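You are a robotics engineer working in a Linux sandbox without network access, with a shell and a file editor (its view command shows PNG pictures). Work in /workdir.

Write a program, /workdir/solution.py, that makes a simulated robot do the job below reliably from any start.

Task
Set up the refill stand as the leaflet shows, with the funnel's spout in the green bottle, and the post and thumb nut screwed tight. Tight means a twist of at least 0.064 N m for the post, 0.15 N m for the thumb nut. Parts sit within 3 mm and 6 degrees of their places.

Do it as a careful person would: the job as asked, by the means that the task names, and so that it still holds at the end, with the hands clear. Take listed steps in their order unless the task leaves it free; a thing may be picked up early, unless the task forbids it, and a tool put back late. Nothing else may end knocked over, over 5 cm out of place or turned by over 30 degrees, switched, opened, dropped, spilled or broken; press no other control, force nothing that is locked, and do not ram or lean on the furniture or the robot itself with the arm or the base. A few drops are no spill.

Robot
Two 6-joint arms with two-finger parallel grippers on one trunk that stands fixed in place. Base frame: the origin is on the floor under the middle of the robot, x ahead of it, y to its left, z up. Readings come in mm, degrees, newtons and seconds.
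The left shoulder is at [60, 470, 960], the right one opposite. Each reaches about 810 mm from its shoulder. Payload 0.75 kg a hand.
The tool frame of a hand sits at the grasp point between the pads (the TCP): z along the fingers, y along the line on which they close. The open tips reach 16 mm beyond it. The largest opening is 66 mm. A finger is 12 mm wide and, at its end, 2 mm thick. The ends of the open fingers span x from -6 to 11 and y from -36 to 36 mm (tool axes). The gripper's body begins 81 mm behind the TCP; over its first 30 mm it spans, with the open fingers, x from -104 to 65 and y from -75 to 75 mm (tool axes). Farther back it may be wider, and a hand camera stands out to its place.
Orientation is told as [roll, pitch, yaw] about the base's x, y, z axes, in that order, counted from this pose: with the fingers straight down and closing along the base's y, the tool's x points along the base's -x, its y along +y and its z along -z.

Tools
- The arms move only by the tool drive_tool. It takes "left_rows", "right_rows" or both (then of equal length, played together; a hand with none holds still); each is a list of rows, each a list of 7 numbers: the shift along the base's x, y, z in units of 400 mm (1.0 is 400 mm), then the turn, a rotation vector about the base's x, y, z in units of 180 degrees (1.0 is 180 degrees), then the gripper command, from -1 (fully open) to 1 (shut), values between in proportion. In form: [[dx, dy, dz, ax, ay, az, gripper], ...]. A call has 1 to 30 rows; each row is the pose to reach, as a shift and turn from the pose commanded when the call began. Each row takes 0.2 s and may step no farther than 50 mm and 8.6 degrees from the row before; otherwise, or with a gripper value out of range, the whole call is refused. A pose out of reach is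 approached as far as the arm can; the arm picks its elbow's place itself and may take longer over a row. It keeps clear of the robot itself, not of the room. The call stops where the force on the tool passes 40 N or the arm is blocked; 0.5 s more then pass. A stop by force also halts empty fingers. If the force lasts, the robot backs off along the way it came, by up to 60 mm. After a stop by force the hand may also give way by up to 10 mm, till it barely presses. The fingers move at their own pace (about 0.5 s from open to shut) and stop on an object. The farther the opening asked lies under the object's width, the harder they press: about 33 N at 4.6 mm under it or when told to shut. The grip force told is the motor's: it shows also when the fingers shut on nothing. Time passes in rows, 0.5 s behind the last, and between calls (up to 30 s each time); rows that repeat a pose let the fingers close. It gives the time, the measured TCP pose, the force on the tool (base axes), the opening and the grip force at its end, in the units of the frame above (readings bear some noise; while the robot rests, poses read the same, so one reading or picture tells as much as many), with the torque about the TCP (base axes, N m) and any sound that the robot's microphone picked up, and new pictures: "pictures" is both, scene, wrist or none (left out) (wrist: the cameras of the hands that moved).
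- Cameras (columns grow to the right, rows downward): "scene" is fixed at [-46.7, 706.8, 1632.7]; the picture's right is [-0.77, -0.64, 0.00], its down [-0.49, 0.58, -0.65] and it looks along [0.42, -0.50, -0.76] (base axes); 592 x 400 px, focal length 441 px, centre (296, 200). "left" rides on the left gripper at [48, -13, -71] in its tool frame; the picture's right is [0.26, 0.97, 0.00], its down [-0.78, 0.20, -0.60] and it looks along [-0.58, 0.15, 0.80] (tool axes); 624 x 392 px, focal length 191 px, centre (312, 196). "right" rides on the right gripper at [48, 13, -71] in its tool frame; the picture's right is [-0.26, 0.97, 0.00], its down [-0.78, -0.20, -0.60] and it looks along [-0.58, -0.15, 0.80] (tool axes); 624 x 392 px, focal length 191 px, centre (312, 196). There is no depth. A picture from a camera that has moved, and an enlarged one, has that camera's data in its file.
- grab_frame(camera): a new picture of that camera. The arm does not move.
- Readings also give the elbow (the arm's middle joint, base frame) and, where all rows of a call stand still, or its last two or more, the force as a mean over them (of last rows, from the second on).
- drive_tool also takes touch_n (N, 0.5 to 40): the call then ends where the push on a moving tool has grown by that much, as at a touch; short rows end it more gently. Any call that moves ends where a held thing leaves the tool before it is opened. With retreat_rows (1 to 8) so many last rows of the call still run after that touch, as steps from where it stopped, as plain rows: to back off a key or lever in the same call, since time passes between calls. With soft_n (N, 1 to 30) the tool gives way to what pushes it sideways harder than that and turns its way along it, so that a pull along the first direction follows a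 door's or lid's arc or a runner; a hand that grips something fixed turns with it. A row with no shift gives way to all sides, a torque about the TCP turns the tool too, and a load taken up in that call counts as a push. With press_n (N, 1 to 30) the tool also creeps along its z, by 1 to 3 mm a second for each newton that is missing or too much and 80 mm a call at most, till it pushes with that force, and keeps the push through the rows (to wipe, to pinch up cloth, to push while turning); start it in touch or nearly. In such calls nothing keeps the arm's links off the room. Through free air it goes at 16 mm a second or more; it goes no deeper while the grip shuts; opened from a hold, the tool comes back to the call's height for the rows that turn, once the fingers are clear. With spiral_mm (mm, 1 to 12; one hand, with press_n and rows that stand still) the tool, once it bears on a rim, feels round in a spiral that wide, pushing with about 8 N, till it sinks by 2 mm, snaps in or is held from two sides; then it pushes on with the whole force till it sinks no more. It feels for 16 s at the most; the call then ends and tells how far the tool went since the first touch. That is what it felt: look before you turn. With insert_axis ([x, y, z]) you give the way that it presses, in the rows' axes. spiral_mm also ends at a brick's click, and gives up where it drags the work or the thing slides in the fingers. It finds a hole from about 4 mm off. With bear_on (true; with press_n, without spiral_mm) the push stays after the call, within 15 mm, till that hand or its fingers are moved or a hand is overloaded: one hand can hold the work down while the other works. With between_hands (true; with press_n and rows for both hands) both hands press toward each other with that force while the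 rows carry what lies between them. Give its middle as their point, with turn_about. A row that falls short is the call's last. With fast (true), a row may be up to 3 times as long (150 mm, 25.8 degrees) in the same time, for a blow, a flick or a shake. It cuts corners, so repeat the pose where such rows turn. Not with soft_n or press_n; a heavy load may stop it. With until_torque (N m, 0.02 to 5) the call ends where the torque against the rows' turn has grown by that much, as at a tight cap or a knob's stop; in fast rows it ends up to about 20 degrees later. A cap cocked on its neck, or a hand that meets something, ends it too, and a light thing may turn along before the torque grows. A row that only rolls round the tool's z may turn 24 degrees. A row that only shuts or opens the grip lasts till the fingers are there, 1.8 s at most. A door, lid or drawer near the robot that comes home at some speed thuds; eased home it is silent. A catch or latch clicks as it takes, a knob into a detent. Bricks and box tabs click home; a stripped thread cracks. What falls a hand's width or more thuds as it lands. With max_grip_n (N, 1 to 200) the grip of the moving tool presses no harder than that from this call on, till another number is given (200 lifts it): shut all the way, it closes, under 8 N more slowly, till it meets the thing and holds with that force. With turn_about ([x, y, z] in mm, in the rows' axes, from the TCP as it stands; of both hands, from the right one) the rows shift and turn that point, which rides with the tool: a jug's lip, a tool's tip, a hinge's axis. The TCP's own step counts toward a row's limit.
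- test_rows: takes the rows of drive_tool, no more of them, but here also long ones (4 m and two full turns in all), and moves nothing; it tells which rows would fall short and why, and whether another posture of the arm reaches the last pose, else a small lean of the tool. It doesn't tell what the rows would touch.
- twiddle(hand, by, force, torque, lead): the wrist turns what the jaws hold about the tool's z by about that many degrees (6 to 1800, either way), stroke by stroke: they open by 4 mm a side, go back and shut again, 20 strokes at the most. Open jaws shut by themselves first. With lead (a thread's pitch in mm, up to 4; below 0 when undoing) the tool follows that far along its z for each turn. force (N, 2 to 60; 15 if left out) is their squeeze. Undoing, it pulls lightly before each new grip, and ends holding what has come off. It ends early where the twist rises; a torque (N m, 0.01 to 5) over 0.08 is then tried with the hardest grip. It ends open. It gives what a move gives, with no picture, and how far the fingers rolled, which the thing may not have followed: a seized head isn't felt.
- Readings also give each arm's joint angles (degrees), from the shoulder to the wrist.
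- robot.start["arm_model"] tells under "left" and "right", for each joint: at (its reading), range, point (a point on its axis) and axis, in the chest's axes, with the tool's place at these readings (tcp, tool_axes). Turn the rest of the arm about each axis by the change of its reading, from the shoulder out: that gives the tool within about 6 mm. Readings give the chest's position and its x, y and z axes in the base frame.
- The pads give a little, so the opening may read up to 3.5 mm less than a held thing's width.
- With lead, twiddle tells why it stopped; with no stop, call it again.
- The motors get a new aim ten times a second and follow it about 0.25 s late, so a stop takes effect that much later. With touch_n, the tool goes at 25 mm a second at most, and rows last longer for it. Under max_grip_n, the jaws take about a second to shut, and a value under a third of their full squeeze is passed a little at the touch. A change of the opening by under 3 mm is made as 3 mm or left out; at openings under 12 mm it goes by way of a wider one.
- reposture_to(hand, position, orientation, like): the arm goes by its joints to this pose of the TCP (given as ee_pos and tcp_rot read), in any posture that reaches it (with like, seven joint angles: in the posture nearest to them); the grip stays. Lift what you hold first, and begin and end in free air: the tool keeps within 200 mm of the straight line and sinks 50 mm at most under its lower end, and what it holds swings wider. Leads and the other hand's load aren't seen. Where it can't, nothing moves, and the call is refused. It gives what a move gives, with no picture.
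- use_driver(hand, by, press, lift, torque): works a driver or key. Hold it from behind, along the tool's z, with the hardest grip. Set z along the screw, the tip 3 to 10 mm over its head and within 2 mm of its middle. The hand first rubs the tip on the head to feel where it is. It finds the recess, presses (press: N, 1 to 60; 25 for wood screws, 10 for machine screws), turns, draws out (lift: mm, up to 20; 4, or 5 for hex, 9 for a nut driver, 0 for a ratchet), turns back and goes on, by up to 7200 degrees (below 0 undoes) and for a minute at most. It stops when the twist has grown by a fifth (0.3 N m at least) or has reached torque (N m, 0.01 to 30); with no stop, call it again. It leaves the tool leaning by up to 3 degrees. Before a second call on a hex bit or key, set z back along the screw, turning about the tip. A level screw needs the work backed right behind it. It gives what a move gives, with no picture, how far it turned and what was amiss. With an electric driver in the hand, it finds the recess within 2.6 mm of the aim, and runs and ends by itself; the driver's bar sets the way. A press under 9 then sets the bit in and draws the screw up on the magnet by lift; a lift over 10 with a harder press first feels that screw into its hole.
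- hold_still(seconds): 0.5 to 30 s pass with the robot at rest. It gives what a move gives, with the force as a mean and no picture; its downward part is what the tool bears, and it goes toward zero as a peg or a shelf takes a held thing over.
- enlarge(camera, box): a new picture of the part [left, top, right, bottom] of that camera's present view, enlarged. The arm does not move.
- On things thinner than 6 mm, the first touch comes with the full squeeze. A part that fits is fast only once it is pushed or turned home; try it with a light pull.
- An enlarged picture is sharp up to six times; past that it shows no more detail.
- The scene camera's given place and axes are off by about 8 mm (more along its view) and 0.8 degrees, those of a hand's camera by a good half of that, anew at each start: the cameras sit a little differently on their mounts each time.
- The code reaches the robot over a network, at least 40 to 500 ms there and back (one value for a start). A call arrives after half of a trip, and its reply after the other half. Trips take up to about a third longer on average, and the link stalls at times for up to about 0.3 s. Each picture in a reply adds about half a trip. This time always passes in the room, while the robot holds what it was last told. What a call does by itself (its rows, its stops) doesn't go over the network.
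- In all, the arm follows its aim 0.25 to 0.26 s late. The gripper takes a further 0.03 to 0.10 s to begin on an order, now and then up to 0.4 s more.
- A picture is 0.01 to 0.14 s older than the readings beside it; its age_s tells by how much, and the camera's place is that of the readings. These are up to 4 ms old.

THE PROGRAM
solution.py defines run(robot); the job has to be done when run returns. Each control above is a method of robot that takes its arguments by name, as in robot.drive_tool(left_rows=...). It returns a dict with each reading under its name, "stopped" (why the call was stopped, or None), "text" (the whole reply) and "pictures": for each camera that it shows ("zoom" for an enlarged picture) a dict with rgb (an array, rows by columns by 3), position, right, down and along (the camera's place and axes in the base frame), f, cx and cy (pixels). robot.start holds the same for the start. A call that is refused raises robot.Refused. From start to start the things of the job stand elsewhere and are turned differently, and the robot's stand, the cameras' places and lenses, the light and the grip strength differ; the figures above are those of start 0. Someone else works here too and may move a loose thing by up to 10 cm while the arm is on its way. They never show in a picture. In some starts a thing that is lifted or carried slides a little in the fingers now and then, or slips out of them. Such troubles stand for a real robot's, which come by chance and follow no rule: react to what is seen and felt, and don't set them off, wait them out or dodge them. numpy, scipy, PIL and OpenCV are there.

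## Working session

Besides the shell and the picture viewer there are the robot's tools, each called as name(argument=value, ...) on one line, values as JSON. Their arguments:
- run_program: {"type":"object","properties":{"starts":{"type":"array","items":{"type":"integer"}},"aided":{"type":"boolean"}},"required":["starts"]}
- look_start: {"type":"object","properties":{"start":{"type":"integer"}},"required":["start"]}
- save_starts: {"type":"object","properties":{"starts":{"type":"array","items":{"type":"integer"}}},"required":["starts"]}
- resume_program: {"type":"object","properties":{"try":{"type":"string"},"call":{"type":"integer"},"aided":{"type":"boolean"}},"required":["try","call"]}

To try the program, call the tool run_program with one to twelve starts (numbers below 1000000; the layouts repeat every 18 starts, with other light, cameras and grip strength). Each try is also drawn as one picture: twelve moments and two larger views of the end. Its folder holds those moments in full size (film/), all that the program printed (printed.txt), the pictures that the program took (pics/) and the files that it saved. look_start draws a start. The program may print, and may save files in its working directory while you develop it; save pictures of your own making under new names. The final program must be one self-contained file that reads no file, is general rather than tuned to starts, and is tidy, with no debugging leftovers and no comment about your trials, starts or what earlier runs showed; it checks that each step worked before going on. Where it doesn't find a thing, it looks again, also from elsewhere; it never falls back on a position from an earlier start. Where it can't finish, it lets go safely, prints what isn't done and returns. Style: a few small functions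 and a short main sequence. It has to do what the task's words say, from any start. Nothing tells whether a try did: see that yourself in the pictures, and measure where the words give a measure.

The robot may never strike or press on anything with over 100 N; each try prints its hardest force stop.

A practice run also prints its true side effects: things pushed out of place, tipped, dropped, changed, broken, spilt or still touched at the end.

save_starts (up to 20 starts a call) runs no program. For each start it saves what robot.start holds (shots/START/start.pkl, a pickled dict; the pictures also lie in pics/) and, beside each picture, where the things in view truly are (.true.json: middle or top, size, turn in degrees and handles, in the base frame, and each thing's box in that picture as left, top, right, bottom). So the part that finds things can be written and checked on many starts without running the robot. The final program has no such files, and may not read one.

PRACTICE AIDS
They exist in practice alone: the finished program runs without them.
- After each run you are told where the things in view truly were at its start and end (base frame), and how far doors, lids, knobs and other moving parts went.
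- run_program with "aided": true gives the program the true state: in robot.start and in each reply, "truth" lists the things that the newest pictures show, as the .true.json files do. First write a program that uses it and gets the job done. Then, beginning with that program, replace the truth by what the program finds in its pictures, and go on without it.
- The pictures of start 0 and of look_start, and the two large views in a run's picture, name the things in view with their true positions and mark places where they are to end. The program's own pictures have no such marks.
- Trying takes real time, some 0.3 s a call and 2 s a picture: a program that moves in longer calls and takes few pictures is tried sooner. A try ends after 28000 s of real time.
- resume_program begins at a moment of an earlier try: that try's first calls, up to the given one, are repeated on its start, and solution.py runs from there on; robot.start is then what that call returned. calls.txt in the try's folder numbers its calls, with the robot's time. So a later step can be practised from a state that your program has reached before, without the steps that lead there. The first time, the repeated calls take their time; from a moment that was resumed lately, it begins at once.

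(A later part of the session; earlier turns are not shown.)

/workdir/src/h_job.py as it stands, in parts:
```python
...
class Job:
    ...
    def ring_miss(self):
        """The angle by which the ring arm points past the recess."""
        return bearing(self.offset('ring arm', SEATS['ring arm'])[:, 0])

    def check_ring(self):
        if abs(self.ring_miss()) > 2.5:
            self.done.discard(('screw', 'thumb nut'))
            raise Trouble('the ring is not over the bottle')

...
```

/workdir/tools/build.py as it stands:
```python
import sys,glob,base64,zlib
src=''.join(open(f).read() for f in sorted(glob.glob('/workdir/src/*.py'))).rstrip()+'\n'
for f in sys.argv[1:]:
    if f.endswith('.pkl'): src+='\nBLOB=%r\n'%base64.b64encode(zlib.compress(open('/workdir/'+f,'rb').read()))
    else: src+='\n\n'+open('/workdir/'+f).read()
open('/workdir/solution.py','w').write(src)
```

```bash
cd /workdir && cat src/e_arm.py && cat tools/final.py && cat devlog.py && cat exp.py && cat tools/sub.py
```

```text
# ---------------------------------------------------------------- moving an arm

FRICTION = np.array([.15, .6, .42, .22, .2, .05])
GENTLE, HARD = 20, 200  # grips in N
AMPLE = 0.25  # a twist in N m


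def read_pose(reply, side):
    return pose(reply[side + '_ee_pos'], Rot.from_euler('xyz', reply[side + '_tcp_rot'], degrees=True).as_matrix() @ DOWN)


def steps(A, B, mm, deg):
    """The poses of a straight move from A to B."""
    d = between(A, B)
    n = int(max(norm(d[:3]) / mm, norm(d[3:]) / deg)) + 1
    return [nudge(A, d * (i + 1) / n) for i in range(n)]


class Arm:
    """An arm that is told true poses. Each joint's aim leads it by its droop and by its friction band."""

    def __init__(self, robot, belief, side):
        self.robot, self.belief, self.side = robot, belief, side
        self.grip, self.held, self.width, self.source, self.calibrated = -1., None, 0, None, False
        self.droop, self.slack = np.zeros(6), np.zeros(6)
        self.resume(robot.start)
        shot = robot.start['pictures'][side]
        U, _, V = np.linalg.svd(np.column_stack([shot['right'], shot['down'], shot['along']]))
        belief.mount[side] = inv(read_pose(robot.start, side)) @ pose(shot['position'], U @ V)

    @property
    def tool(self):
        return self.belief[self.side]

    def take(self, reply):
        self.q = self.belief.motors[self.side] = inverse(self.side, read_pose(reply, self.side))
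        self.gap, self.reply = reply[self.side + '_finger_gap'], reply

    def resume(self, reply):
        """Carries on after a call that leaves the commanded pose unknown, by commanding anew where the arm is."""
        self.take(reply)
        self.sent, self.slack = forward(self.side, self.q + self.droop), np.zeros(6)
        angles = Rot.from_matrix(self.sent[:3, :3] @ DOWN).as_euler('xyz', degrees=True)
        try:
            self.take(self.robot.reposture_to(hand=self.side, position=self.sent[:3, 3].tolist(),
                                              orientation=angles.tolist(), like=reply[self.side + '_joint angles']))
        except self.robot.Refused as refusal:
            note('REFUSED', refusal)
            self.sent, self.droop = forward(self.side, self.q), np.zeros(6)

    def must(self, done):
        if not done:
            raise Trouble('the %s arm was stopped' % self.side)

    def pause(self):
        self.take(self.robot.hold_still(seconds=0.5))

    def send(self, poses, **options):
        """Commands these poses; false if the arm was stopped on the way."""
        while poses:
            rows = [[*between(self.sent, T) / np.repeat([400, 180], 3), self.grip] for T in poses[:30]]
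            try:
                reply = self.robot.drive_tool(**{self.side + '_rows': rows}, **options)
            except self.robot.Refused as refusal:
                raise Trouble('a move was refused: %s' % refusal)
            self.take(reply)
            self.sent, poses = poses[:30][-1], poses[30:]
            if reply['stopped'] or 'as far as the arm can' in reply['text']:
                self.resume(reply)
                return not (reply['stopped'] or poses)
        return True

    def play(self, path, free=True, share=1., give=0):
        """Runs through these motor angles, leading them by what a load makes them give. Free air teaches the droop."""
        start, last, slack, poses = self.q, self.q, self.slack, [self.sent]
        for q in path:
            slack, last = np.clip(slack + (q - last) / 0.05, -1, 1), q
            lead = give + self.droop + FRICTION * (self.slack + share * (slack - self.slack))
            poses += steps(poses[-1], forward(self.side, q + lead), 49, 8.4)
        done = self.send(poses[1:] + poses[-1:])
        if done and free:
            lead = inverse(self.side, self.sent) - self.q
            self.slack = np.where(np.abs(self.q - start) > 0.3, slack, np.clip((lead - self.droop) / FRICTION, -1, 1))
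            self.droop = lead - FRICTION * self.slack
        elif done:
            self.slack = slack
        return done

    def ease(self):
        """Stops pressing."""
        self.play([self.q], free=False)

    def line(self, T, mm=20, **options):
        return self.play([self.belief.motors_for(self.side, P) for P in steps(self.tool, T, mm, 6)], **options)

    def settle(self, point, target, within=0.6, tries=8):
        """Brings a point of the tool's frame onto a target by the three large joints, which move most finely."""
        weight, droop = np.array([1, 1, 0.4]), self.droop
        for _ in range(tries):
            miss = (target - apply(self.tool, point)) * weight
            if norm(miss) < within or norm(self.reply[self.side + '_force']) > 18:
                break
            J = carry(jacobian(self.side, self.q)[0], self.tool[:3, :3] @ point)[:3, :3] * weight[:, None]
            change = 0.8 * np.linalg.solve(J.T @ J + 0.5 * np.eye(3), J.T @ miss)
            self.must(self.play([self.q + np.r_[change, 0, 0, 0]], share=0.6))
            self.droop = np.clip(self.droop, droop - 2 * FRICTION, droop + 2 * FRICTION)
        return norm((target - apply(self.tool, point)) * weight)

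    def hover(self, point, target):
        """Settles, and forgets what that has added to the droop: it is friction, and would drag the next move aside."""
        droop = self.droop
        self.settle(point, target)
        self.slack, self.droop = np.clip(self.slack + (self.droop - droop) / FRICTION, -1, 1), droop

    def reach(self, T, within):
        """Goes straight to T and insists on getting there."""
        droop = self.droop
        self.must(self.line(T, mm=10))
        if norm(T[:3, 3] - self.tool[:3, 3]) > 12 or self.settle(np.zeros(3), T[:3, 3], within, 4) > 3.5:
            self.droop = droop
            note('short by', between(self.tool, T))
            raise Trouble('something is in the way of the %s hand' % self.side)

    def shove(self, start, direction, length):
        """Pushes along a line from the pose start, as hard as it takes to keep going; gives the way that the tool went."""
        gone, force, step = 0, 0, 10
        for _ in range(length // 3 + 8):
            (bend, soft), goal = bending(self.side, self.q, direction), min(gone + step, length + 2)
            moved = self.line(shift(start, goal * direction), mm=5, free=False, give=force * bend)
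            way = self.tool[:3, 3] - start[:3, 3]
            gone, step = way @ direction, 10 if way @ direction > gone + 2.5 else 4
            note('shove', gone, force, soft, way - gone * direction, self.reply[self.side + '_force'])
            if not moved or gone > min(goal + 15, length - 3) or force > 22 or way[2] > 9:
                break
            force += min((goal - gone) / soft, 3) if step == 10 else 2.5
        self.resume(self.reply)
        return way * [1, 1, 0]

    def fingers(self, gap, **options):
        grip, self.grip = self.grip, float(np.clip(1 - gap / 33, -1, 1))
        if grip != self.grip or options:
            self.send([self.sent], **options)

    def squeeze(self, force):
        """Shuts the fingers; gives the width of what they hold."""
        self.fingers(0, max_grip_n=force)
        self.pause()
        return self.gap

    def holds(self):
        return -4.5 < self.gap - self.width < 2.5

    def let_go(self, gap=None):
        """Opens the fingers and draws them back."""
        self.fingers(gap or opening(self.width))
        self.held = None
        self.line(backed(self.tool, 50), mm=12)

    def roll(self, to, move=np.zeros(3), **options):
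        """Turns the last joint to this angle, while the tool shifts by move; false if it was stopped."""
        by = to - inverse(self.side, self.sent)[5]
        shares = np.linspace(0, 1, int(abs(by) / 23) + 2)[1:]
        return self.send([shift(self.sent @ pose(R=rz(by * s)), s * move) for s in shares], **options)

    def tighten(self, enough):
        """Turns on in small steps; true if the twist is ample, or if it is enough when the fingers slip."""
        felt = [0]
        while len(felt) < 12 and np.mean(felt[-2:]) < AMPLE:
            self.roll(inverse(self.side, self.sent)[5] + 7)
            self.pause()
            felt.append(self.reply[self.side + '_moment'][2])
        note('twist', np.array(felt))
        return np.mean(felt[-2:]) >= AMPLE or np.mean(felt[4:]) >= enough

    def travel(self, T, extra=()):
        if all(board in self.belief for board in BOARDS):
            return self.must(self.play(plan_way(self, T, extra)) and np.abs(between(self.tool, T)).max() < 35)
        if self.tool[2, 3] < 1000:
            self.must(self.line(shift(self.tool, (1040 - self.tool[2, 3]) * UP), mm=40))
        self.must(self.play(joint_steps(self.q, self.belief.motors_for(self.side, T))))

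    def shots(self, *spots):
        """A wide picture and one enlarged on each spot, a (place, radius)."""
        self.pause()
        wide = Picture(self.robot.grab_frame(camera=self.side)['pictures'][self.side], self.side, self.q)
        pics, camera = [wide], self.belief.camera(wide)[0]
        for place, radius in spots:
            local = apply(inv(camera), place)
            half = np.clip(wide.f * radius / max(local[2], 1), 33, 130) * wide.size / wide.size[1]
            centre = np.clip(wide.pixels(local), half, wide.size - half)
            corners = [int(v) for v in np.r_[centre - half, centre + half]]
            pics.append(Picture(self.robot.enlarge(camera=self.side, box=corners)['pictures']['zoom'], self.side, self.q))
        return pics

    def pictures(self, *spots):
        return [pic.mask_fingers(self.belief.mount[self.side], self.gap) for pic in self.shots(*spots)]

    def look(self, *spots):
        """Updates the belief from new pictures; gives how well each thing in view looks as it should."""
        self.pics = self.pictures(*spots)
        self.belief.age(self.side)
        return observe(self.belief, self.pics, [n for n in self.belief.anchor if n != 'leaflet'])

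    def calibrate(self):
        """Finds, once, how the camera sits on the hand."""
        if not self.calibrated:
            pics = self.shots((self.tool[:3, 3], 45))
            self.belief.mount[self.side], found = find_mount(pics, self.gap, self.belief.mount[self.side])
            self.calibrated = found > 0.7


"""builds the tidy solution.py (no notes)"""
import ast,glob,re,sys
src=''.join(open(f).read() for f in sorted(glob.glob('/workdir/src/*.py'))).rstrip()+'\n'
src=src.replace("def note(*words):\n    pass\n\n\n","")
tree=ast.parse(src);drop=set()
for n in ast.walk(tree):
    if isinstance(n,ast.Expr) and isinstance(n.value,ast.Call) and getattr(n.value.func,'id','')=='note':
        drop|=set(range(n.lineno,n.end_lineno+1))
src=''.join(l for i,l in enumerate(src.splitlines(True),1) if i not in drop)
src=src.replace("except self.robot.Refused as refusal:\n            self.sent,","except self.robot.Refused:\n            self.sent,")
tree=ast.parse(src)
assert 'note' not in src and 'traceback' not in src
# unused names
for f in ast.walk(tree):
    if isinstance(f,ast.FunctionDef):
        st={n.id for n in ast.walk(f) if isinstance(n,ast.Name) and isinstance(n.ctx,ast.Store)}|{a.arg for a in f.args.args}|{h.name for h in ast.walk(f) if isinstance(h,ast.ExceptHandler) and h.name}
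        ld={n.id for n in ast.walk(f) if isinstance(n,ast.Name) and isinstance(n.ctx,ast.Load)}
        un=st-ld-{'_','self'}
        if un: print('unused in',f.name,un)
words=re.findall(r'\w+',src)
for n in ast.walk(tree):
    if isinstance(n,(ast.FunctionDef,ast.ClassDef)) and words.count(n.name)<2 and not n.name.startswith('__'): print('unused def',n.name)
for n in tree.body:
    if isinstance(n,ast.Assign):
        for t in ast.walk(n):
            if isinstance(t,ast.Name) and isinstance(t.ctx,ast.Store) and words.count(t.id)<2: print('unused const',t.id)
for i,l in enumerate(src.splitlines(),1):
    if len(l)>125: print('long',i,len(l),l.strip()[:60])
out=sys.argv[1] if len(sys.argv)>1 else '/workdir/solution.py'
open(out,'w').write(src);print(len(src.splitlines()),'lines',len(src),'chars')
import pickle, time as _time
np.set_printoptions(precision=2, suppress=True, linewidth=200)
_SH={'stand foot':'foot','spacer sleeve':'sleeve','ring arm':'ring arm','bottle cup':'cup','refill bottle':'bottle','funnel lid':'lid','thumb nut':'thumb nut','post board':'post board','funnel board':'funnel board','funnel':'funnel','post':'post','strainer':'strainer'}
_LOG=open('log.txt','w');_T0=_time.time();_NOW=[0.,0];_TRUTH={};_LOOKS=[]
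def _fmt(w):
    if isinstance(w,dict): return '{'+' '.join('%s:%.2f'%(k.replace(' board','B').replace(' ',''),v) for k,v in w.items())+'}'
    if isinstance(w,(float,np.floating)): return '%.2f'%w
    return str(w)
def note(*words):
    print('[%d %.0fs %.0fr]'%(_NOW[1],_NOW[0],_time.time()-_T0),*map(_fmt,words),file=_LOG,flush=True)
_CAP=[2300]
class _Cap(BaseException): pass
class Spy:
    def __init__(self,robot): self.r=robot;self.start=robot.start;self.Refused=robot.Refused
    def __getattr__(self,n):
        f=getattr(self.r,n)
        def g(**k):
            r=f(**k);_NOW[1]+=1;_NOW[0]=r.get('time',_NOW[0])
            for t in r.get('truth') or []:
                if t['name'] in _SH and 'size' in t: _TRUTH[_SH[t['name']]]=dict(t,at=_NOW[1])
            if r.get('stopped') and 'torque grew' not in r['stopped']: note('STOPPED',n,r['stopped'])
            for line in r['text'].split('\n'):
                if 'sound' in line or 'heard' in line: note('SOUND',line)
                elif line and not line.startswith(('left_','right_','chest','time','stopped')) and 'joints allow' not in line and n in('drive_tool','reposture_to'): note('TEXT',n,line[:200])
            if _NOW[1]>_CAP[0]: _CAP[0]=1e9;note('CAPPED');raise _Cap()
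            return r
        return g
def _draw(pic,cam,world):
    im=pic.rgb.copy()
    for n in world:
        e,_=visible_edges(pic,cam,n,world)
        for uv,o in zip(pic.pixels(apply(inv(cam)@world[n],e[:,:3])),e[:,9]):
            cv2.circle(im,tuple((uv*16).round().astype(int).tolist()),9,(255,0,255) if o else (0,255,255),-1,cv2.LINE_AA,4)
    return im
_look=Arm.look
def _spylook(self,*spots,**k):
    before=self.belief.state()
    sc=_look(self,*spots,**k);n=_NOW[1]
    note('look',self.side,sc)
    cam=self.belief.camera(self.pics[0])[0]
    pickle.dump(dict(pics=[dict(rgb=cv2.imencode('.png',p.rgb,[16,1])[1],f=p.f,cx=p.centre[0]+.5,cy=p.centre[1]+.5) for p in self.pics],side=self.side,q=self.q,gap=self.gap,before=before,after=self.belief.state(),motors=dict(self.belief.motors),mount=self.belief.mount,truth=dict(_TRUTH)),open('look%04d.pkl'%n,'wb'))
    return sc
Arm.look=_spylook
def compare(B,*names):
    for n in names or list(B.anchor):
        if n in _TRUTH and n in B:
            t=_TRUTH[n];T=B[n];mid=(SKIN[n].max(0)+SKIN[n].min(0))/2
            note('   ',n,'err',apply(T,mid)-t['centre'],'tilt %.1f/%s'%(angle(T[:3,2],UP),t['tilt']),'yaw %.1f/%s'%(bearing(T[:,0]),t['yaw']),t['centre'],'@',t['at'])
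def status(a,*w):
    r=a.reply;note(*w,'tool',a.tool[:3,3],'gap',a.gap,'F',r[a.side+'_force'],'M',r[a.side+'_moment'],'grip',r[a.side+'_grasp_force'])
_views=Job.views
def _spyviews(self,side,which):
    pics=_views(self,side,which)
    pickle.dump(dict(pics=[dict(rgb=cv2.imencode('.png',p.rgb,[16,1])[1],f=p.f,cx=p.centre[0]+.5,cy=p.centre[1]+.5,q=p.motors) for p in pics],side=side,gap=self.arms[side].gap,state=self.belief.state(),motors=dict(self.belief.motors),mount=self.belief.mount,truth=dict(_TRUTH)),open('views%04d.pkl'%_NOW[1],'wb'))
    return pics
Job.views=_spyviews
def checkpoint(J,label):
    J.arms['left'].robot.hold_still(seconds=.5)
    st=dict(belief=J.belief.__dict__,arms={s:{k:v for k,v in a.__dict__.items() if k not in('robot','belief','pics','reply')} for s,a in J.arms.items()},job={k:v for k,v in J.__dict__.items() if k not in('belief','arms')},call=_NOW[1])
    pickle.dump(st,open('state%04d.pkl'%_NOW[1],'wb'));note('CHECKPOINT',label,_NOW[1])
def revive(robot,blob):
    import base64,zlib
    st=pickle.loads(zlib.decompress(base64.b64decode(blob)));J=Job.__new__(Job);J.__dict__.update(st['job']);_NOW[1]=st['call']
    J.belief=Belief();J.belief.__dict__.update(st['belief']);J.arms={}
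    for s,d in st['arms'].items():
        a=J.arms[s]=Arm.__new__(Arm);a.__dict__.update(d);a.robot=robot;a.belief=J.belief;a.reply=robot.start
    return J
def _spystep(verb):
    f=getattr(Job,verb)
    def g(self,name):
        f(self,name);self.done.add((verb,name))
        compare(self.belief,*({name:0,'foot':0} if verb not in('survey','inspect') else ()));checkpoint(self,verb+' '+name)
    setattr(Job,verb,g)
for _v in ('survey','position','mount','screw','inspect'): _spystep(_v)
_recover=Job.recover
def _spyrecover(self,lost,failures):
    self.pending=(lost,failures);checkpoint(self,'trouble');self.pending=None
    try: _recover(self,lost,failures)
    finally: compare(self.belief,*[n for n in self.belief.world() if n==lost or n in _TRUTH and norm(apply(self.belief[n],(SKIN[n].max(0)+SKIN[n].min(0))/2)-_TRUTH[n]['centre'])>12]or['foot'])
Job.recover=_spyrecover
_run=run;_Job=Job
def run(robot):
    global Job
    robot=Spy(robot)
    if 'BLOB' in globals():
        J=revive(robot,BLOB)
        if 'experiment' in globals(): return experiment(J)
        Job=lambda r:J
        if getattr(J,'pending',None):
            with contextlib.suppress(Trouble): J.recover(*J.pending)
    _CAP[0]+=_NOW[1]
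    try: _run(robot)
    except _Cap: print('capped')
    finally: note('END cpu',_time.process_time())
STEPS[:] = STEPS[:4]
def sub(f,a,b,n=1):
    f=f if '/' in f or f.endswith('.py') else [g for g in __import__('glob').glob('/workdir/src/%s*'%f)][0]
    s=open(f).read();assert a in s,(f,a);open(f,'w').write(s.replace(a,b,n))
```

```bash
cd /workdir && ls runs | tail -5; ls runs/048* | head -40; for s in 133 137 141; do d=$(ls -d runs/048*/*$s* 2>/dev/null | head -1); echo $d; done
```

```text
048_start137
048_start138
048_start139
048_start140
048_start141
runs/048_start130:
calls.txt
film
film.png
pics
printed.txt
solution.py

runs/048_start131:
calls.txt
film
film.png
pics
printed.txt
solution.py

runs/048_start132:
calls.txt
film
film.png
pics
printed.txt
solution.py

runs/048_start133:
calls.txt
film
film.png
pics
printed.txt
solution.py

runs/048_start134:
calls.txt
film
film.png
pics
printed.txt
solution.py
```

```bash
cd /workdir && sed -n 524,532p runs/048_start133/calls.txt | cut -c1-330; echo; sed -n 461,469p runs/048_start137/calls.txt | cut -c1-330; echo; sed -n 96,106p runs/048_start141/calls.txt | cut -c1-330; echo; cat runs/048_start141/printed.txt | head; cat tools/pics.py
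```

```text
524 887.2 s hold_still
525 887.6 s grab_frame
526 888.2 s enlarge
527 891.6 s drive_tool
528 892.8 s reposture_to
529 894.2 s hold_still
530 895.6 s hold_still
531 896.7 s drive_tool
532 898.2 s hold_still

461 647.5 s drive_tool
462 648.6 s drive_tool
463 649.7 s hold_still
464 651.6 s drive_tool
465 652.5 s reposture_to
466 653.6 s hold_still
467 654.8 s hold_still
468 655.7 s drive_tool
469 656.9 s hold_still

96 163.2 s drive_tool
97 164.2 s hold_still
98 164.3 s grab_frame
99 164.4 s enlarge
100 167.6 s drive_tool
101 168.4 s reposture_to
102 169.5 s hold_still
103 170.5 s hold_still
104 171.5 s drive_tool
105 173.3 s drive_tool
106 174.3 s drive_tool

Trying again: the right arm was stopped.
The stand is set up.
"""pics.py RUN:START call call ... -> v/a.png : the program's own pictures at these calls (a-b: all zooms/wides in the range)"""
import sys,glob,os,cv2,numpy as np
d='/workdir/runs/'+sys.argv[1].replace(':','_start')
calls=[int(l.split()[0]) for l in open(d+'/calls.txt') if l.split()[-1] in('grab_frame','enlarge')]
files=sorted((f for f in glob.glob(d+'/pics/*.png') if not os.path.basename(f).startswith('000')),key=lambda f:int(os.path.basename(f).split('_')[0]))
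print(len(calls),len(files));m=dict(zip(calls,files));want=[]
for a in sys.argv[2:]:
    if '-' in a:
        lo,hi=a.rstrip('wz').split('-');want+=[c for c in calls if int(lo)<=c<=int(hi) and (a[-1] not in 'wz' or ('zoom' in m[c])==(a[-1]=='z'))]
    else: want.append(min(calls,key=lambda c:abs(c-int(a))))
n=len(want);cols=2 if n<=4 else 3 if n<=9 else 4;w=1248//cols;h=int(w*392/624);ims=[]
for c in want:
    im=cv2.resize(cv2.imread(m[c]),(w,h),interpolation=cv2.INTER_AREA);cv2.putText(im,'%d %s'%(c,os.path.basename(m[c])[:-4]),(4,16),0,.5,(0,255,255),1);ims.append(im)
ims+=[ims[0]*0]*(-n%cols)
cv2.imwrite('/workdir/v/a.png',np.vstack([np.hstack(ims[i:i+cols]) for i in range(0,len(ims),cols)]))
```

```bash
cd /workdir && export OMP_NUM_THREADS=1 && python3 tools/pics.py 048:141 80-125w
```

```text
232 232
```

View /workdir/v/a.png

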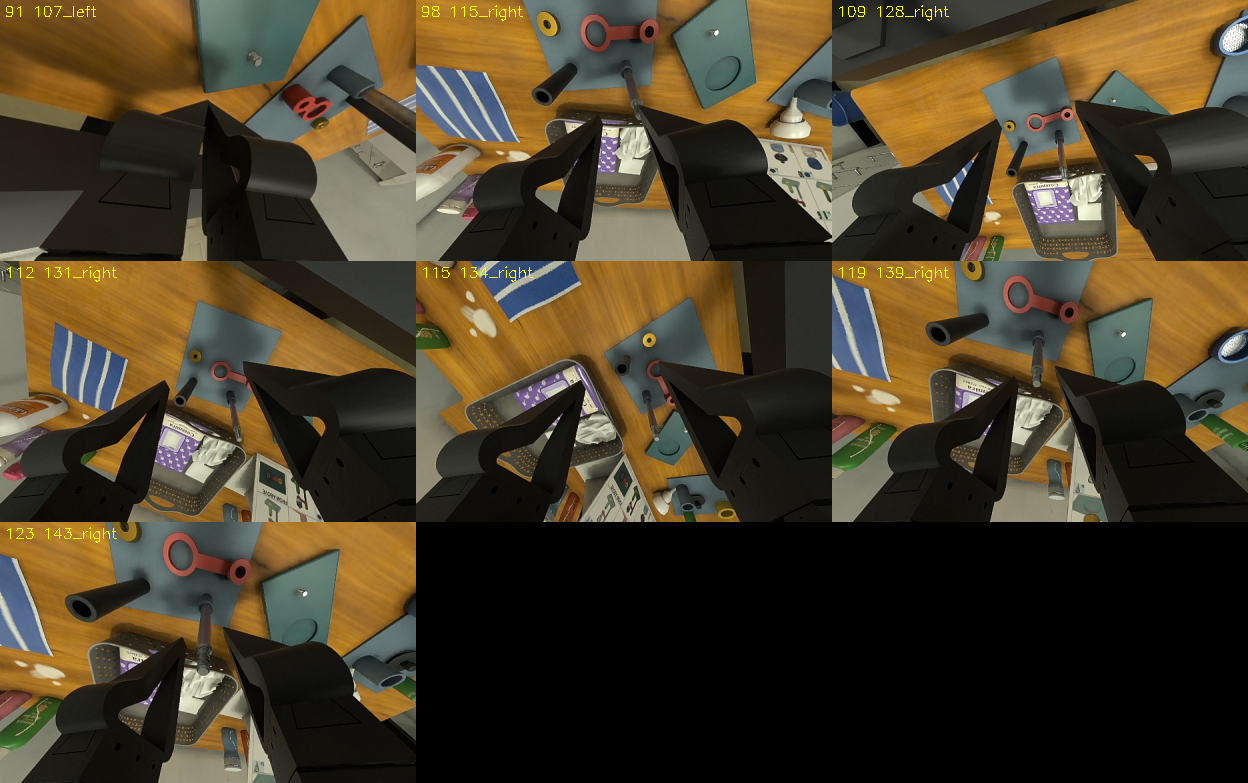

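```bash
cd /workdir && export OMP_NUM_THREADS=1 && python3 tools/pics.py 048:141 3-24w 98 99 119 120 && sed -n 1,101p runs/048_start141/calls.txt | awk '{printf "%s:%s:%s ",$1,$2,substr($4,1,5)}'
```

```text
232 232
1:0.8:repos 2:1.6:repos 3:5.2:drive 4:7.2:drive 5:8.2:hold_ 6:8.3:grab_ 7:8.4:enlar 8:10.0:hold_ 9:10.1:grab_ 10:11.3:drive 11:12.4:hold_ 12:12.4:grab_ 13:14.7:drive 14:15.7:hold_ 15:15.8:grab_ 16:18.8:drive 17:19.9:hold_ 18:20.0:grab_ 19:22.6:drive 20:23.7:hold_ 21:23.7:grab_ 22:30.0:drive 23:32.6:drive 24:33.7:hold_ 25:33.8:grab_ 26:33.9:enlar 27:35.5:hold_ 28:35.5:grab_ 29:36.8:drive 30:37.9:hold_ 31:37.9:grab_ 32:39.9:drive 33:41.0:hold_ 34:41.1:grab_ 35:43.9:drive 36:45.0:hold_ 37:45.0:grab_ 38:47.7:drive 39:48.8:hold_ 40:48.8:grab_ 41:81.6:drive 42:82.8:drive 43:88.3:drive 44:89.4:hold_ 45:89.4:grab_ 46:89.5:enlar 47:91.1:drive 48:92.1:hold_ 49:92.2:grab_ 50:92.3:enlar 51:94.0:drive 52:95.4:drive 53:96.7:drive 54:97.9:drive 55:99.1:drive 56:100.3:drive 57:101.5:drive 58:102.6:drive 59:104.0:drive 60:105.4:drive 61:106.6:drive 62:107.5:repos 63:109.0:drive 64:110.1:hold_ 65:110.2:grab_ 66:110.3:enlar 67:114.1:drive 68:115.2:hold_ 69:115.3:grab_ 70:115.4:enlar 71:117.7:drive 72:118.8:hold_ 73:118.9:grab_ 74:119.0:enlar 75:120.5:drive 76:121.4:drive 77:122.4:drive 78:123.6:drive 79:125.0:drive 80:126.0:drive 81:127.0:drive 82:128.3:drive 83:129.7:drive 84:131.1:drive 85:132.5:drive 86:133.8:drive 87:135.2:drive 88:136.0:repos 89:137.6:drive 90:138.7:hold_ 91:138.7:grab_ 92:138.9:enlar 93:157.1:drive 94:158.1:drive 95:159.0:drive 96:163.2:drive 97:164.2:hold_ 98:164.3:grab_ 99:164.4:enlar 100:167.6:drive 101:168.4:repos 
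```

View /workdir/v/a.png

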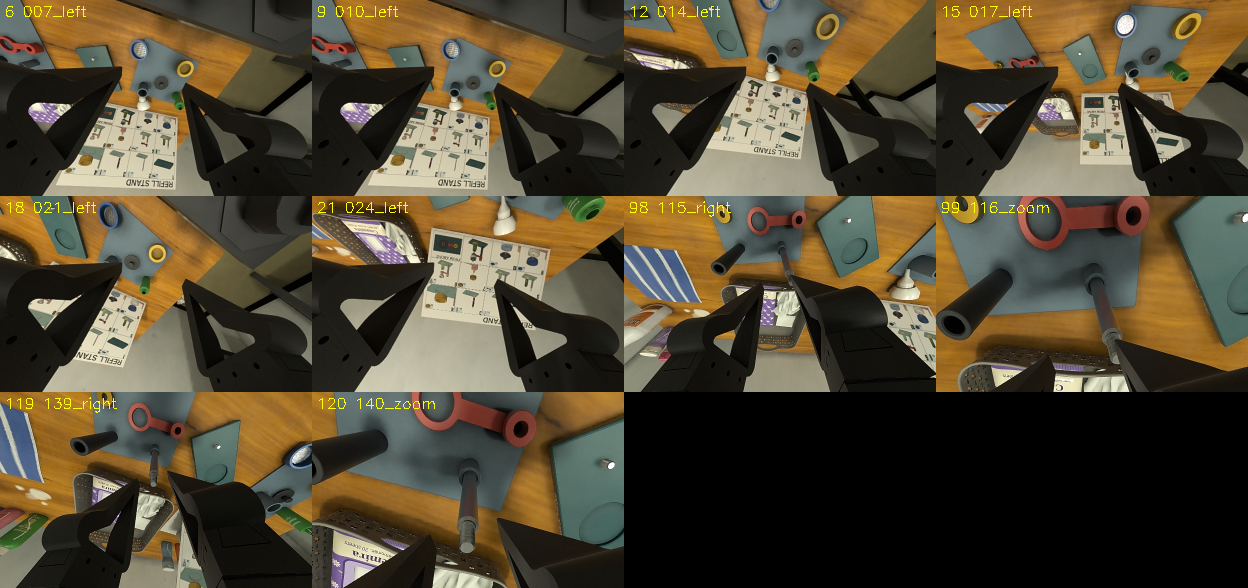

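```bash
cd /workdir && cat > e.py <<'EOF'
from tools.sub import sub
sub('h',"""    def check_ring(self):
        if abs(self.ring_miss()) > 2.5:""","""    def check_ring(self, limit=2.5):
        if abs(self.ring_miss()) > limit:""")
sub('h',"""        if helper:
            self.check_ring()

""","""        if helper:
            self.check_ring(1.3)

""")
sub('h',"abs(self.ring_miss()) > 1.5:","abs(self.ring_miss()) > 0.9:")
EOF
python3 e.py && python3 tools/build.py devlog.py && cat src/g_plan.py
```

```text
# ---------------------------------------------------------------- planning grasps and ways

# For each part: the heights at which it may be held, each with its width there.
GRIPS = {'post': [(108, 12), (85, 12), (131, 12), (50, 12)], 'sleeve': [(106, 22), (85, 22), (40, 22)],
         'cup': [(18, 58), (6, 58)], 'bottle': [(68, 38), (52, 38), (22, 38)],
         'ring arm': [(21, 28), (25, 28), (9, 28)], 'thumb nut': [(10.5, 28), (4, 28)],
         'funnel': [(78, 58), (41, 29.6)], 'strainer': [(19, 58), (4, 52)], 'lid': [(22.5, 18), (2, 46.6)]}
TWIST_GRIPS = {'post': (131, 12), 'thumb nut': (10.5, 28)}
LEANS = 0, 10, -10, 20, -20, 30, -30, 45, -45, 60, -60, 75, -75, 90, -90
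AZIMUTHS = range(0, 360, 15)
HULLS = [ConvexHull(h).equations for h in FINGER + PALM]
BEYOND = np.vstack([grid((-156, 180), (156, 300), 12) + z * UP for z in (20, 50, 80)])
PLATFORM = grid((108, 188), (-700, 700), 20) + 842 * UP
SWEEP = surface([lathe((25, 150), (42, 184), (62, 196), (66, 230), (82, 244), (117, 259), (117, 312), (55, 315),
                       (55, 400))], 12)


def hand_hulls(gap):
    return [(hull + [0, gap / 2, 0]) * [1, side, 1] for hull in FINGER for side in (-1, 1)] + PALM


def hand_skin(T, gap):
    """Points all over a hand."""
    return apply(T, np.vstack([np.linspace(a, b, int(norm(b - a) / 14) + 2)
                               for hull in hand_hulls(gap) for a, b in itertools.combinations(hull, 2)]))


def hand_room(T, gap, points):
    """How clear a hand is of these points; its body is given a wider berth than its fingers."""
    p, room = apply(inv(T), points), 99
    p = p[(p[:, 2] < 45) & (np.abs(p[:, 1]) < 105) & (p[:, 0] < 95) & (p[:, 0] > -180)]
    p[:, 1] = np.abs(p[:, 1])
    for k, planes in enumerate(HULLS):
        offset, berth = (gap / 2, 0) if k < len(FINGER) else (0, 4)
        outside = planes[:, :3] @ p.T + (planes[:, 3] - planes[:, 1] * offset)[:, None]
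        room = min(room, outside.max(0).min(initial=99) - berth)
    return room


class Scene:
    """What a hand has to keep clear of, as points; the things named are left out."""

    def __init__(self, belief, *without, extra=()):
        self.world = {n: T for n, T in belief.world().items() if n not in without}
        skins = [apply(T, SKIN[n]) for n, T in self.world.items()]
        points = np.vstack([apply(self.world['post board'], BEYOND), PLATFORM, *skins, *extra])
        self.points = points[points[:, 2] > TABLE + BOARD + 2]
        self.tree = cKDTree(self.points)
        self.boards = [(inv(self.world[b]), SHAPES[b][0][1][1, :2]) for b in BOARDS]

    def above_floor(self, points):
        over = sum((np.abs(apply(T, points)[:, :2]) < half + 4).all(1) for T, half in self.boards)
        return (points[:, 2] - TABLE - BOARD * over).min()

    def hand(self, T, gap):
        hulls = [apply(T, hull) for hull in hand_hulls(gap)]
        clear = min(self.above_floor(np.vstack(hulls[:4])) + 2, self.above_floor(np.vstack(hulls[4:])) - 6)
        return clear if clear < 0 else min(clear, hand_room(T, gap, self.points))

    def thing(self, name, T):
        points = apply(T, SKIN[name][::2])
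        return min(self.tree.query(points, distance_upper_bound=40)[0].min() - 2, self.above_floor(points))


def opening(width):
    return min(66, width + 22)


def hold(height, width, azimuth, tilt):
    """The tool's pose in the frame of a part that it holds at this height; a thin part is held by the very tips."""
    R = aim(azimuth, tilt)
    return pose(height * UP - R @ [2.5, 0, max(8, 19 - width / 2)], R)


def backed(T, distance):
    return shift(T, -distance * T[:3, 2])


def strain(belief, side, poses):
    """How awkward these poses are for an arm; infinite if one is out of its reach."""
    room = min(leeway(belief.motors_for(side, T)) for T in poses)
    return np.inf if room < 0 else max(0, 14 - room) ** 2 / 30


def stance(belief, sides, scene, tool, lift, gap, grace=0):
    """For each arm, what it costs to come to this pose with the fingers open and to rise from it by lift."""
    if tool[2, 2] > 0.2:
        return np.full(len(sides), np.inf)
    poses = [tool, backed(tool, 50), shift(tool, lift * UP), backed(tool, 20)]
    reach, clear = np.array([strain(belief, side, poses[:3]) for side in sides]), 99
    for T in poses if reach.min() < np.inf else []:
        clear = min(clear, scene.hand(T, gap) + grace)
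        if clear < 1.5:
            return reach + np.inf
    return reach + 30 / clear


def rise(belief, name, T):
    """How far a part is lifted from a pose to get it clear."""
    scene = Scene(belief, name)
    return 15 + next((h for h in range(15, 200, 10) if scene.thing(name, shift(T, h * UP)) > 6), 15)


Plan = collections.namedtuple('Plan', 'cost side grasp width giver meeting', defaults=[None] * 5)


def grasp_costs(belief, name, T, grips, leans, lift=None):
    """For each lean and grip: its own cost, its width, its grasps all round, and what each costs each arm at T."""
    scene, lift = Scene(belief, name, extra=[apply(T, SKIN[name])]), lift or rise(belief, name, T)
    for tilt, (k, (height, width)) in itertools.product(leans, enumerate(grips)):
        grasps = [hold(height, width, azimuth, tilt) for azimuth in AZIMUTHS]
        costs = np.array([stance(belief, SIDES, scene, T @ G, lift, opening(width)) for G in grasps])
        yield abs(tilt) / 12 + 2 * k + 2 * (tilt < 0) + 12 * (tilt > 60), width, grasps, costs


def seat_costs(belief, name, seat):
    """The same in a seat, into which a round part goes at any turn."""
    for own, width, grasps, costs in grasp_costs(belief, name, seat.pose(belief), GRIPS[name][:-1], LEANS, seat.drop + 15):
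        yield own, width, grasps, costs if name == 'ring arm' else np.tile(costs.min(0), (len(costs), 1))


def plan_move(belief, name, start, seat):
    """The easiest way for one hand to take a part from start and lower it into a seat; or None."""
    best, picks = Plan(np.inf), grasp_costs(belief, name, start, GRIPS[name][:-1], LEANS)
    for (own, width, grasps, place), pick in zip(seat_costs(belief, name, seat), picks):
        cost = own + pick[3] + place
        a, s = np.unravel_index(cost.argmin(), cost.shape)
        best = min(best, Plan(cost.min(), SIDES[s], grasps[a], width), key=lambda plan: plan.cost)
        if own > best.cost + 14:
            break
    return best if best.side else None


def plan_meeting(belief, name, giver, taker):
    """What it costs the hands to meet in the air on a part with these grasps, and the giver's pose there."""
    scene, best, across = Scene(belief, name), (np.inf, None), -np.sign(SHOULDER[giver.side][1])
    for place, azimuth, tilt, roll in itertools.product([(310, 0, 1020), (350, 0, 1130)], (60, 90, 120), (30, 60, 90),
                                                        range(0, 360, 30)):
        give = pose(place, aim(across * azimuth, tilt) @ rz(roll))
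        take = give @ inv(giver.grasp) @ taker.grasp
        if (give[1, 2] - take[1, 2]) * across > 1:
            cost = sum(strain(belief, p.side, [T, backed(T, 55)]) for p, T in ((giver, give), (taker, take)))
            if cost < best[0] and min(scene.hand(T, 66) for T in (give, take)) > 15:
                best = cost, give
    return best


def plan_relay(belief, name, start, seat):
    """A way for one hand to take a part from start and pass it to the other, which lowers it into a seat; or None."""
    def plans(options, k):
        return [Plan(own * k + costs[a, s], SIDES[s], grasps[a], width)
                for own, width, grasps, costs in options for a, s in zip(*np.nonzero(costs < np.inf))]

    givers = plans(grasp_costs(belief, name, start, GRIPS[name], range(-165, 181, 15)), 0)
    takers, pairs = plans(seat_costs(belief, name, seat), 1), []
    for giver in sorted(givers, key=lambda p: p.cost - 8 * p.grasp[2, 2])[:40:2]:
        skin = np.vstack([hand_skin(giver.grasp, gap) for gap in (giver.width, opening(giver.width))])
        for taker in takers:
            facing = giver.grasp[:3, 2] @ taker.grasp[:3, 2]
            if taker.side != giver.side and facing < 0.1:
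                pairs.append((giver.cost + taker.cost + 8 * facing, giver, taker, skin))
    found = []
    for cost, giver, taker, skin in sorted(pairs, key=lambda pair: pair[0]):
        if len(found) < 12 and all(hand_room(backed(taker.grasp, back), gap, skin) > 7
                                   for back, gap in ((0, taker.width), (0, opening(taker.width)), (25, 66))):
            extra, meeting = plan_meeting(belief, name, giver, taker)
            found.append(taker._replace(cost=cost + extra, giver=giver, meeting=meeting))
    return min((plan for plan in found if plan.cost < np.inf), key=lambda plan: plan.cost, default=None)


def plan_place(arm, seat):
    """The easiest pose of the tool, in the seat's frame, that has the held part in the seat; or None."""
    belief, name = arm.belief, arm.held
    goal, grasp = seat.pose(belief), inv(belief[name]) @ arm.tool
    scene = Scene(belief, name, extra=[apply(goal, SKIN[name])])
    options = [pose(R=rz(a)) @ grasp for a in ([0] if name == 'ring arm' else range(0, 360, 5))]
    costs = [stance(belief, [arm.side], scene, goal @ G, seat.drop + 15, opening(arm.gap), 3)[0] for G in options]
    note('place', min(costs))
    return options[int(np.argmin(costs))] if min(costs) < np.inf else None


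def plan_steady(belief, side):
    """The easiest pose, in the ring arm's frame, for holding the ring while the other hand turns the thumb nut."""
    scene = Scene(belief, extra=[apply(belief['post'], SWEEP)])
    options = [shift(hold(5, 46, a, tilt), [RECESS - STUD, 0, 0]) for a in AZIMUTHS for tilt in (-45, -55, -65, 75, 90)]
    costs = [stance(belief, [side], scene, belief['ring arm'] @ G, 0, 66)[0] + 3 * abs(G[0, 1]) for G in options]
    note('steady', min(costs))
    if min(costs) == np.inf:
        raise Trouble('the ring cannot be held')
    return options[int(np.argmin(costs))]


def plan_twist(belief, side, name):
    """The pose, in a threaded part's frame, in which the last joint is on its axis and in the middle of its range."""
    options = [pose((TWIST_GRIPS[name][0] + 8.5) * UP, aim(a)) for a in AZIMUTHS]
    return min(options, key=lambda G: abs(belief.motors_for(side, belief[name] @ G)[5]))


def plan_views(belief, side, place):
    """Poses from which a hand's camera sees a place from up to three sides."""
    scene, poses = Scene(belief), []
    for azimuth in bearing(place - SHOULDER[side]) + np.array([-40, 0, 40]):
        for distance, tilt in itertools.product((260, 330, 400), (-15, -35, 5)):
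            R = aim(azimuth, tilt)
            T = pose(place - R @ (distance * ry(-47)[:, 2] + belief.mount[side][:3, 3]), R)
            if strain(belief, side, [T]) < 3 and scene.hand(T, 66) > 25 and T[2, 3] > TABLE + 150:
                poses.append(T)
                break
    return poses


def joint_steps(a, b):
    n = int(np.abs((b - a) / [4, 4, 4, 7, 7, 8]).max()) + 1
    return [a + (b - a) * (i + 1) / n for i in range(n)]


def plan_way(arm, T, extra=()):
    """Motor angles that take the hand, and what it holds, well clear of everything to T."""
    belief, side = arm.belief, arm.side
    other = hand_skin(belief[OTHER[side]], 50)
    scene, goal = Scene(belief, arm.held, extra=[other, *extra]), belief.motors_for(side, T)
    errors, carried = belief.x[belief.slot[side]], arm.held and inv(arm.tool) @ belief[arm.held]

    def clear(q):
        tool = true_tool(side, q, errors)[0]
        return min(scene.hand(tool, arm.gap), scene.thing(arm.held, tool @ carried) if arm.held else 99)

    def raised(T, height, inward):
        toward = (SHOULDER[side] - T[:3, 3]) * [1, 1, 0]
        return belief.motors_for(side, shift(T, height * UP + inward * toward / norm(toward)))

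    wanted, best = min(22, clear(arm.q) - 1, clear(goal) - 1), (-np.inf, None)
    halfway = true_tool(side, (arm.q + goal) / 2, errors)[0]
    top = max(arm.tool[2, 3], T[2, 3])
    routes = [[]]
    for height, inward in itertools.product((0, 35, 70, 110, 160, 220), (0, 50, 120)):
        ends = [raised(P, top + height - P[2, 3], inward) for P in (arm.tool, halfway, T)]
        routes += [ends[:1], ends[1:2], ends[2:], ends[::2], ends]
    for via in routes:
        if all(leeway(q) > -3 for q in via):
            stops = [arm.q, *via, goal]
            path, least = [q for a, b in zip(stops, stops[1:]) for q in joint_steps(a, b)], np.inf
            for q in path:
                least = min(least, clear(q))
                if least <= best[0]:
                    break
            best = max(best, (least, path), key=lambda b: b[0])
            if least >= wanted:
                break
    if best[0] < min(wanted, 4):
        raise Trouble('no clear way for the %s hand' % side)
    return best[1]
```

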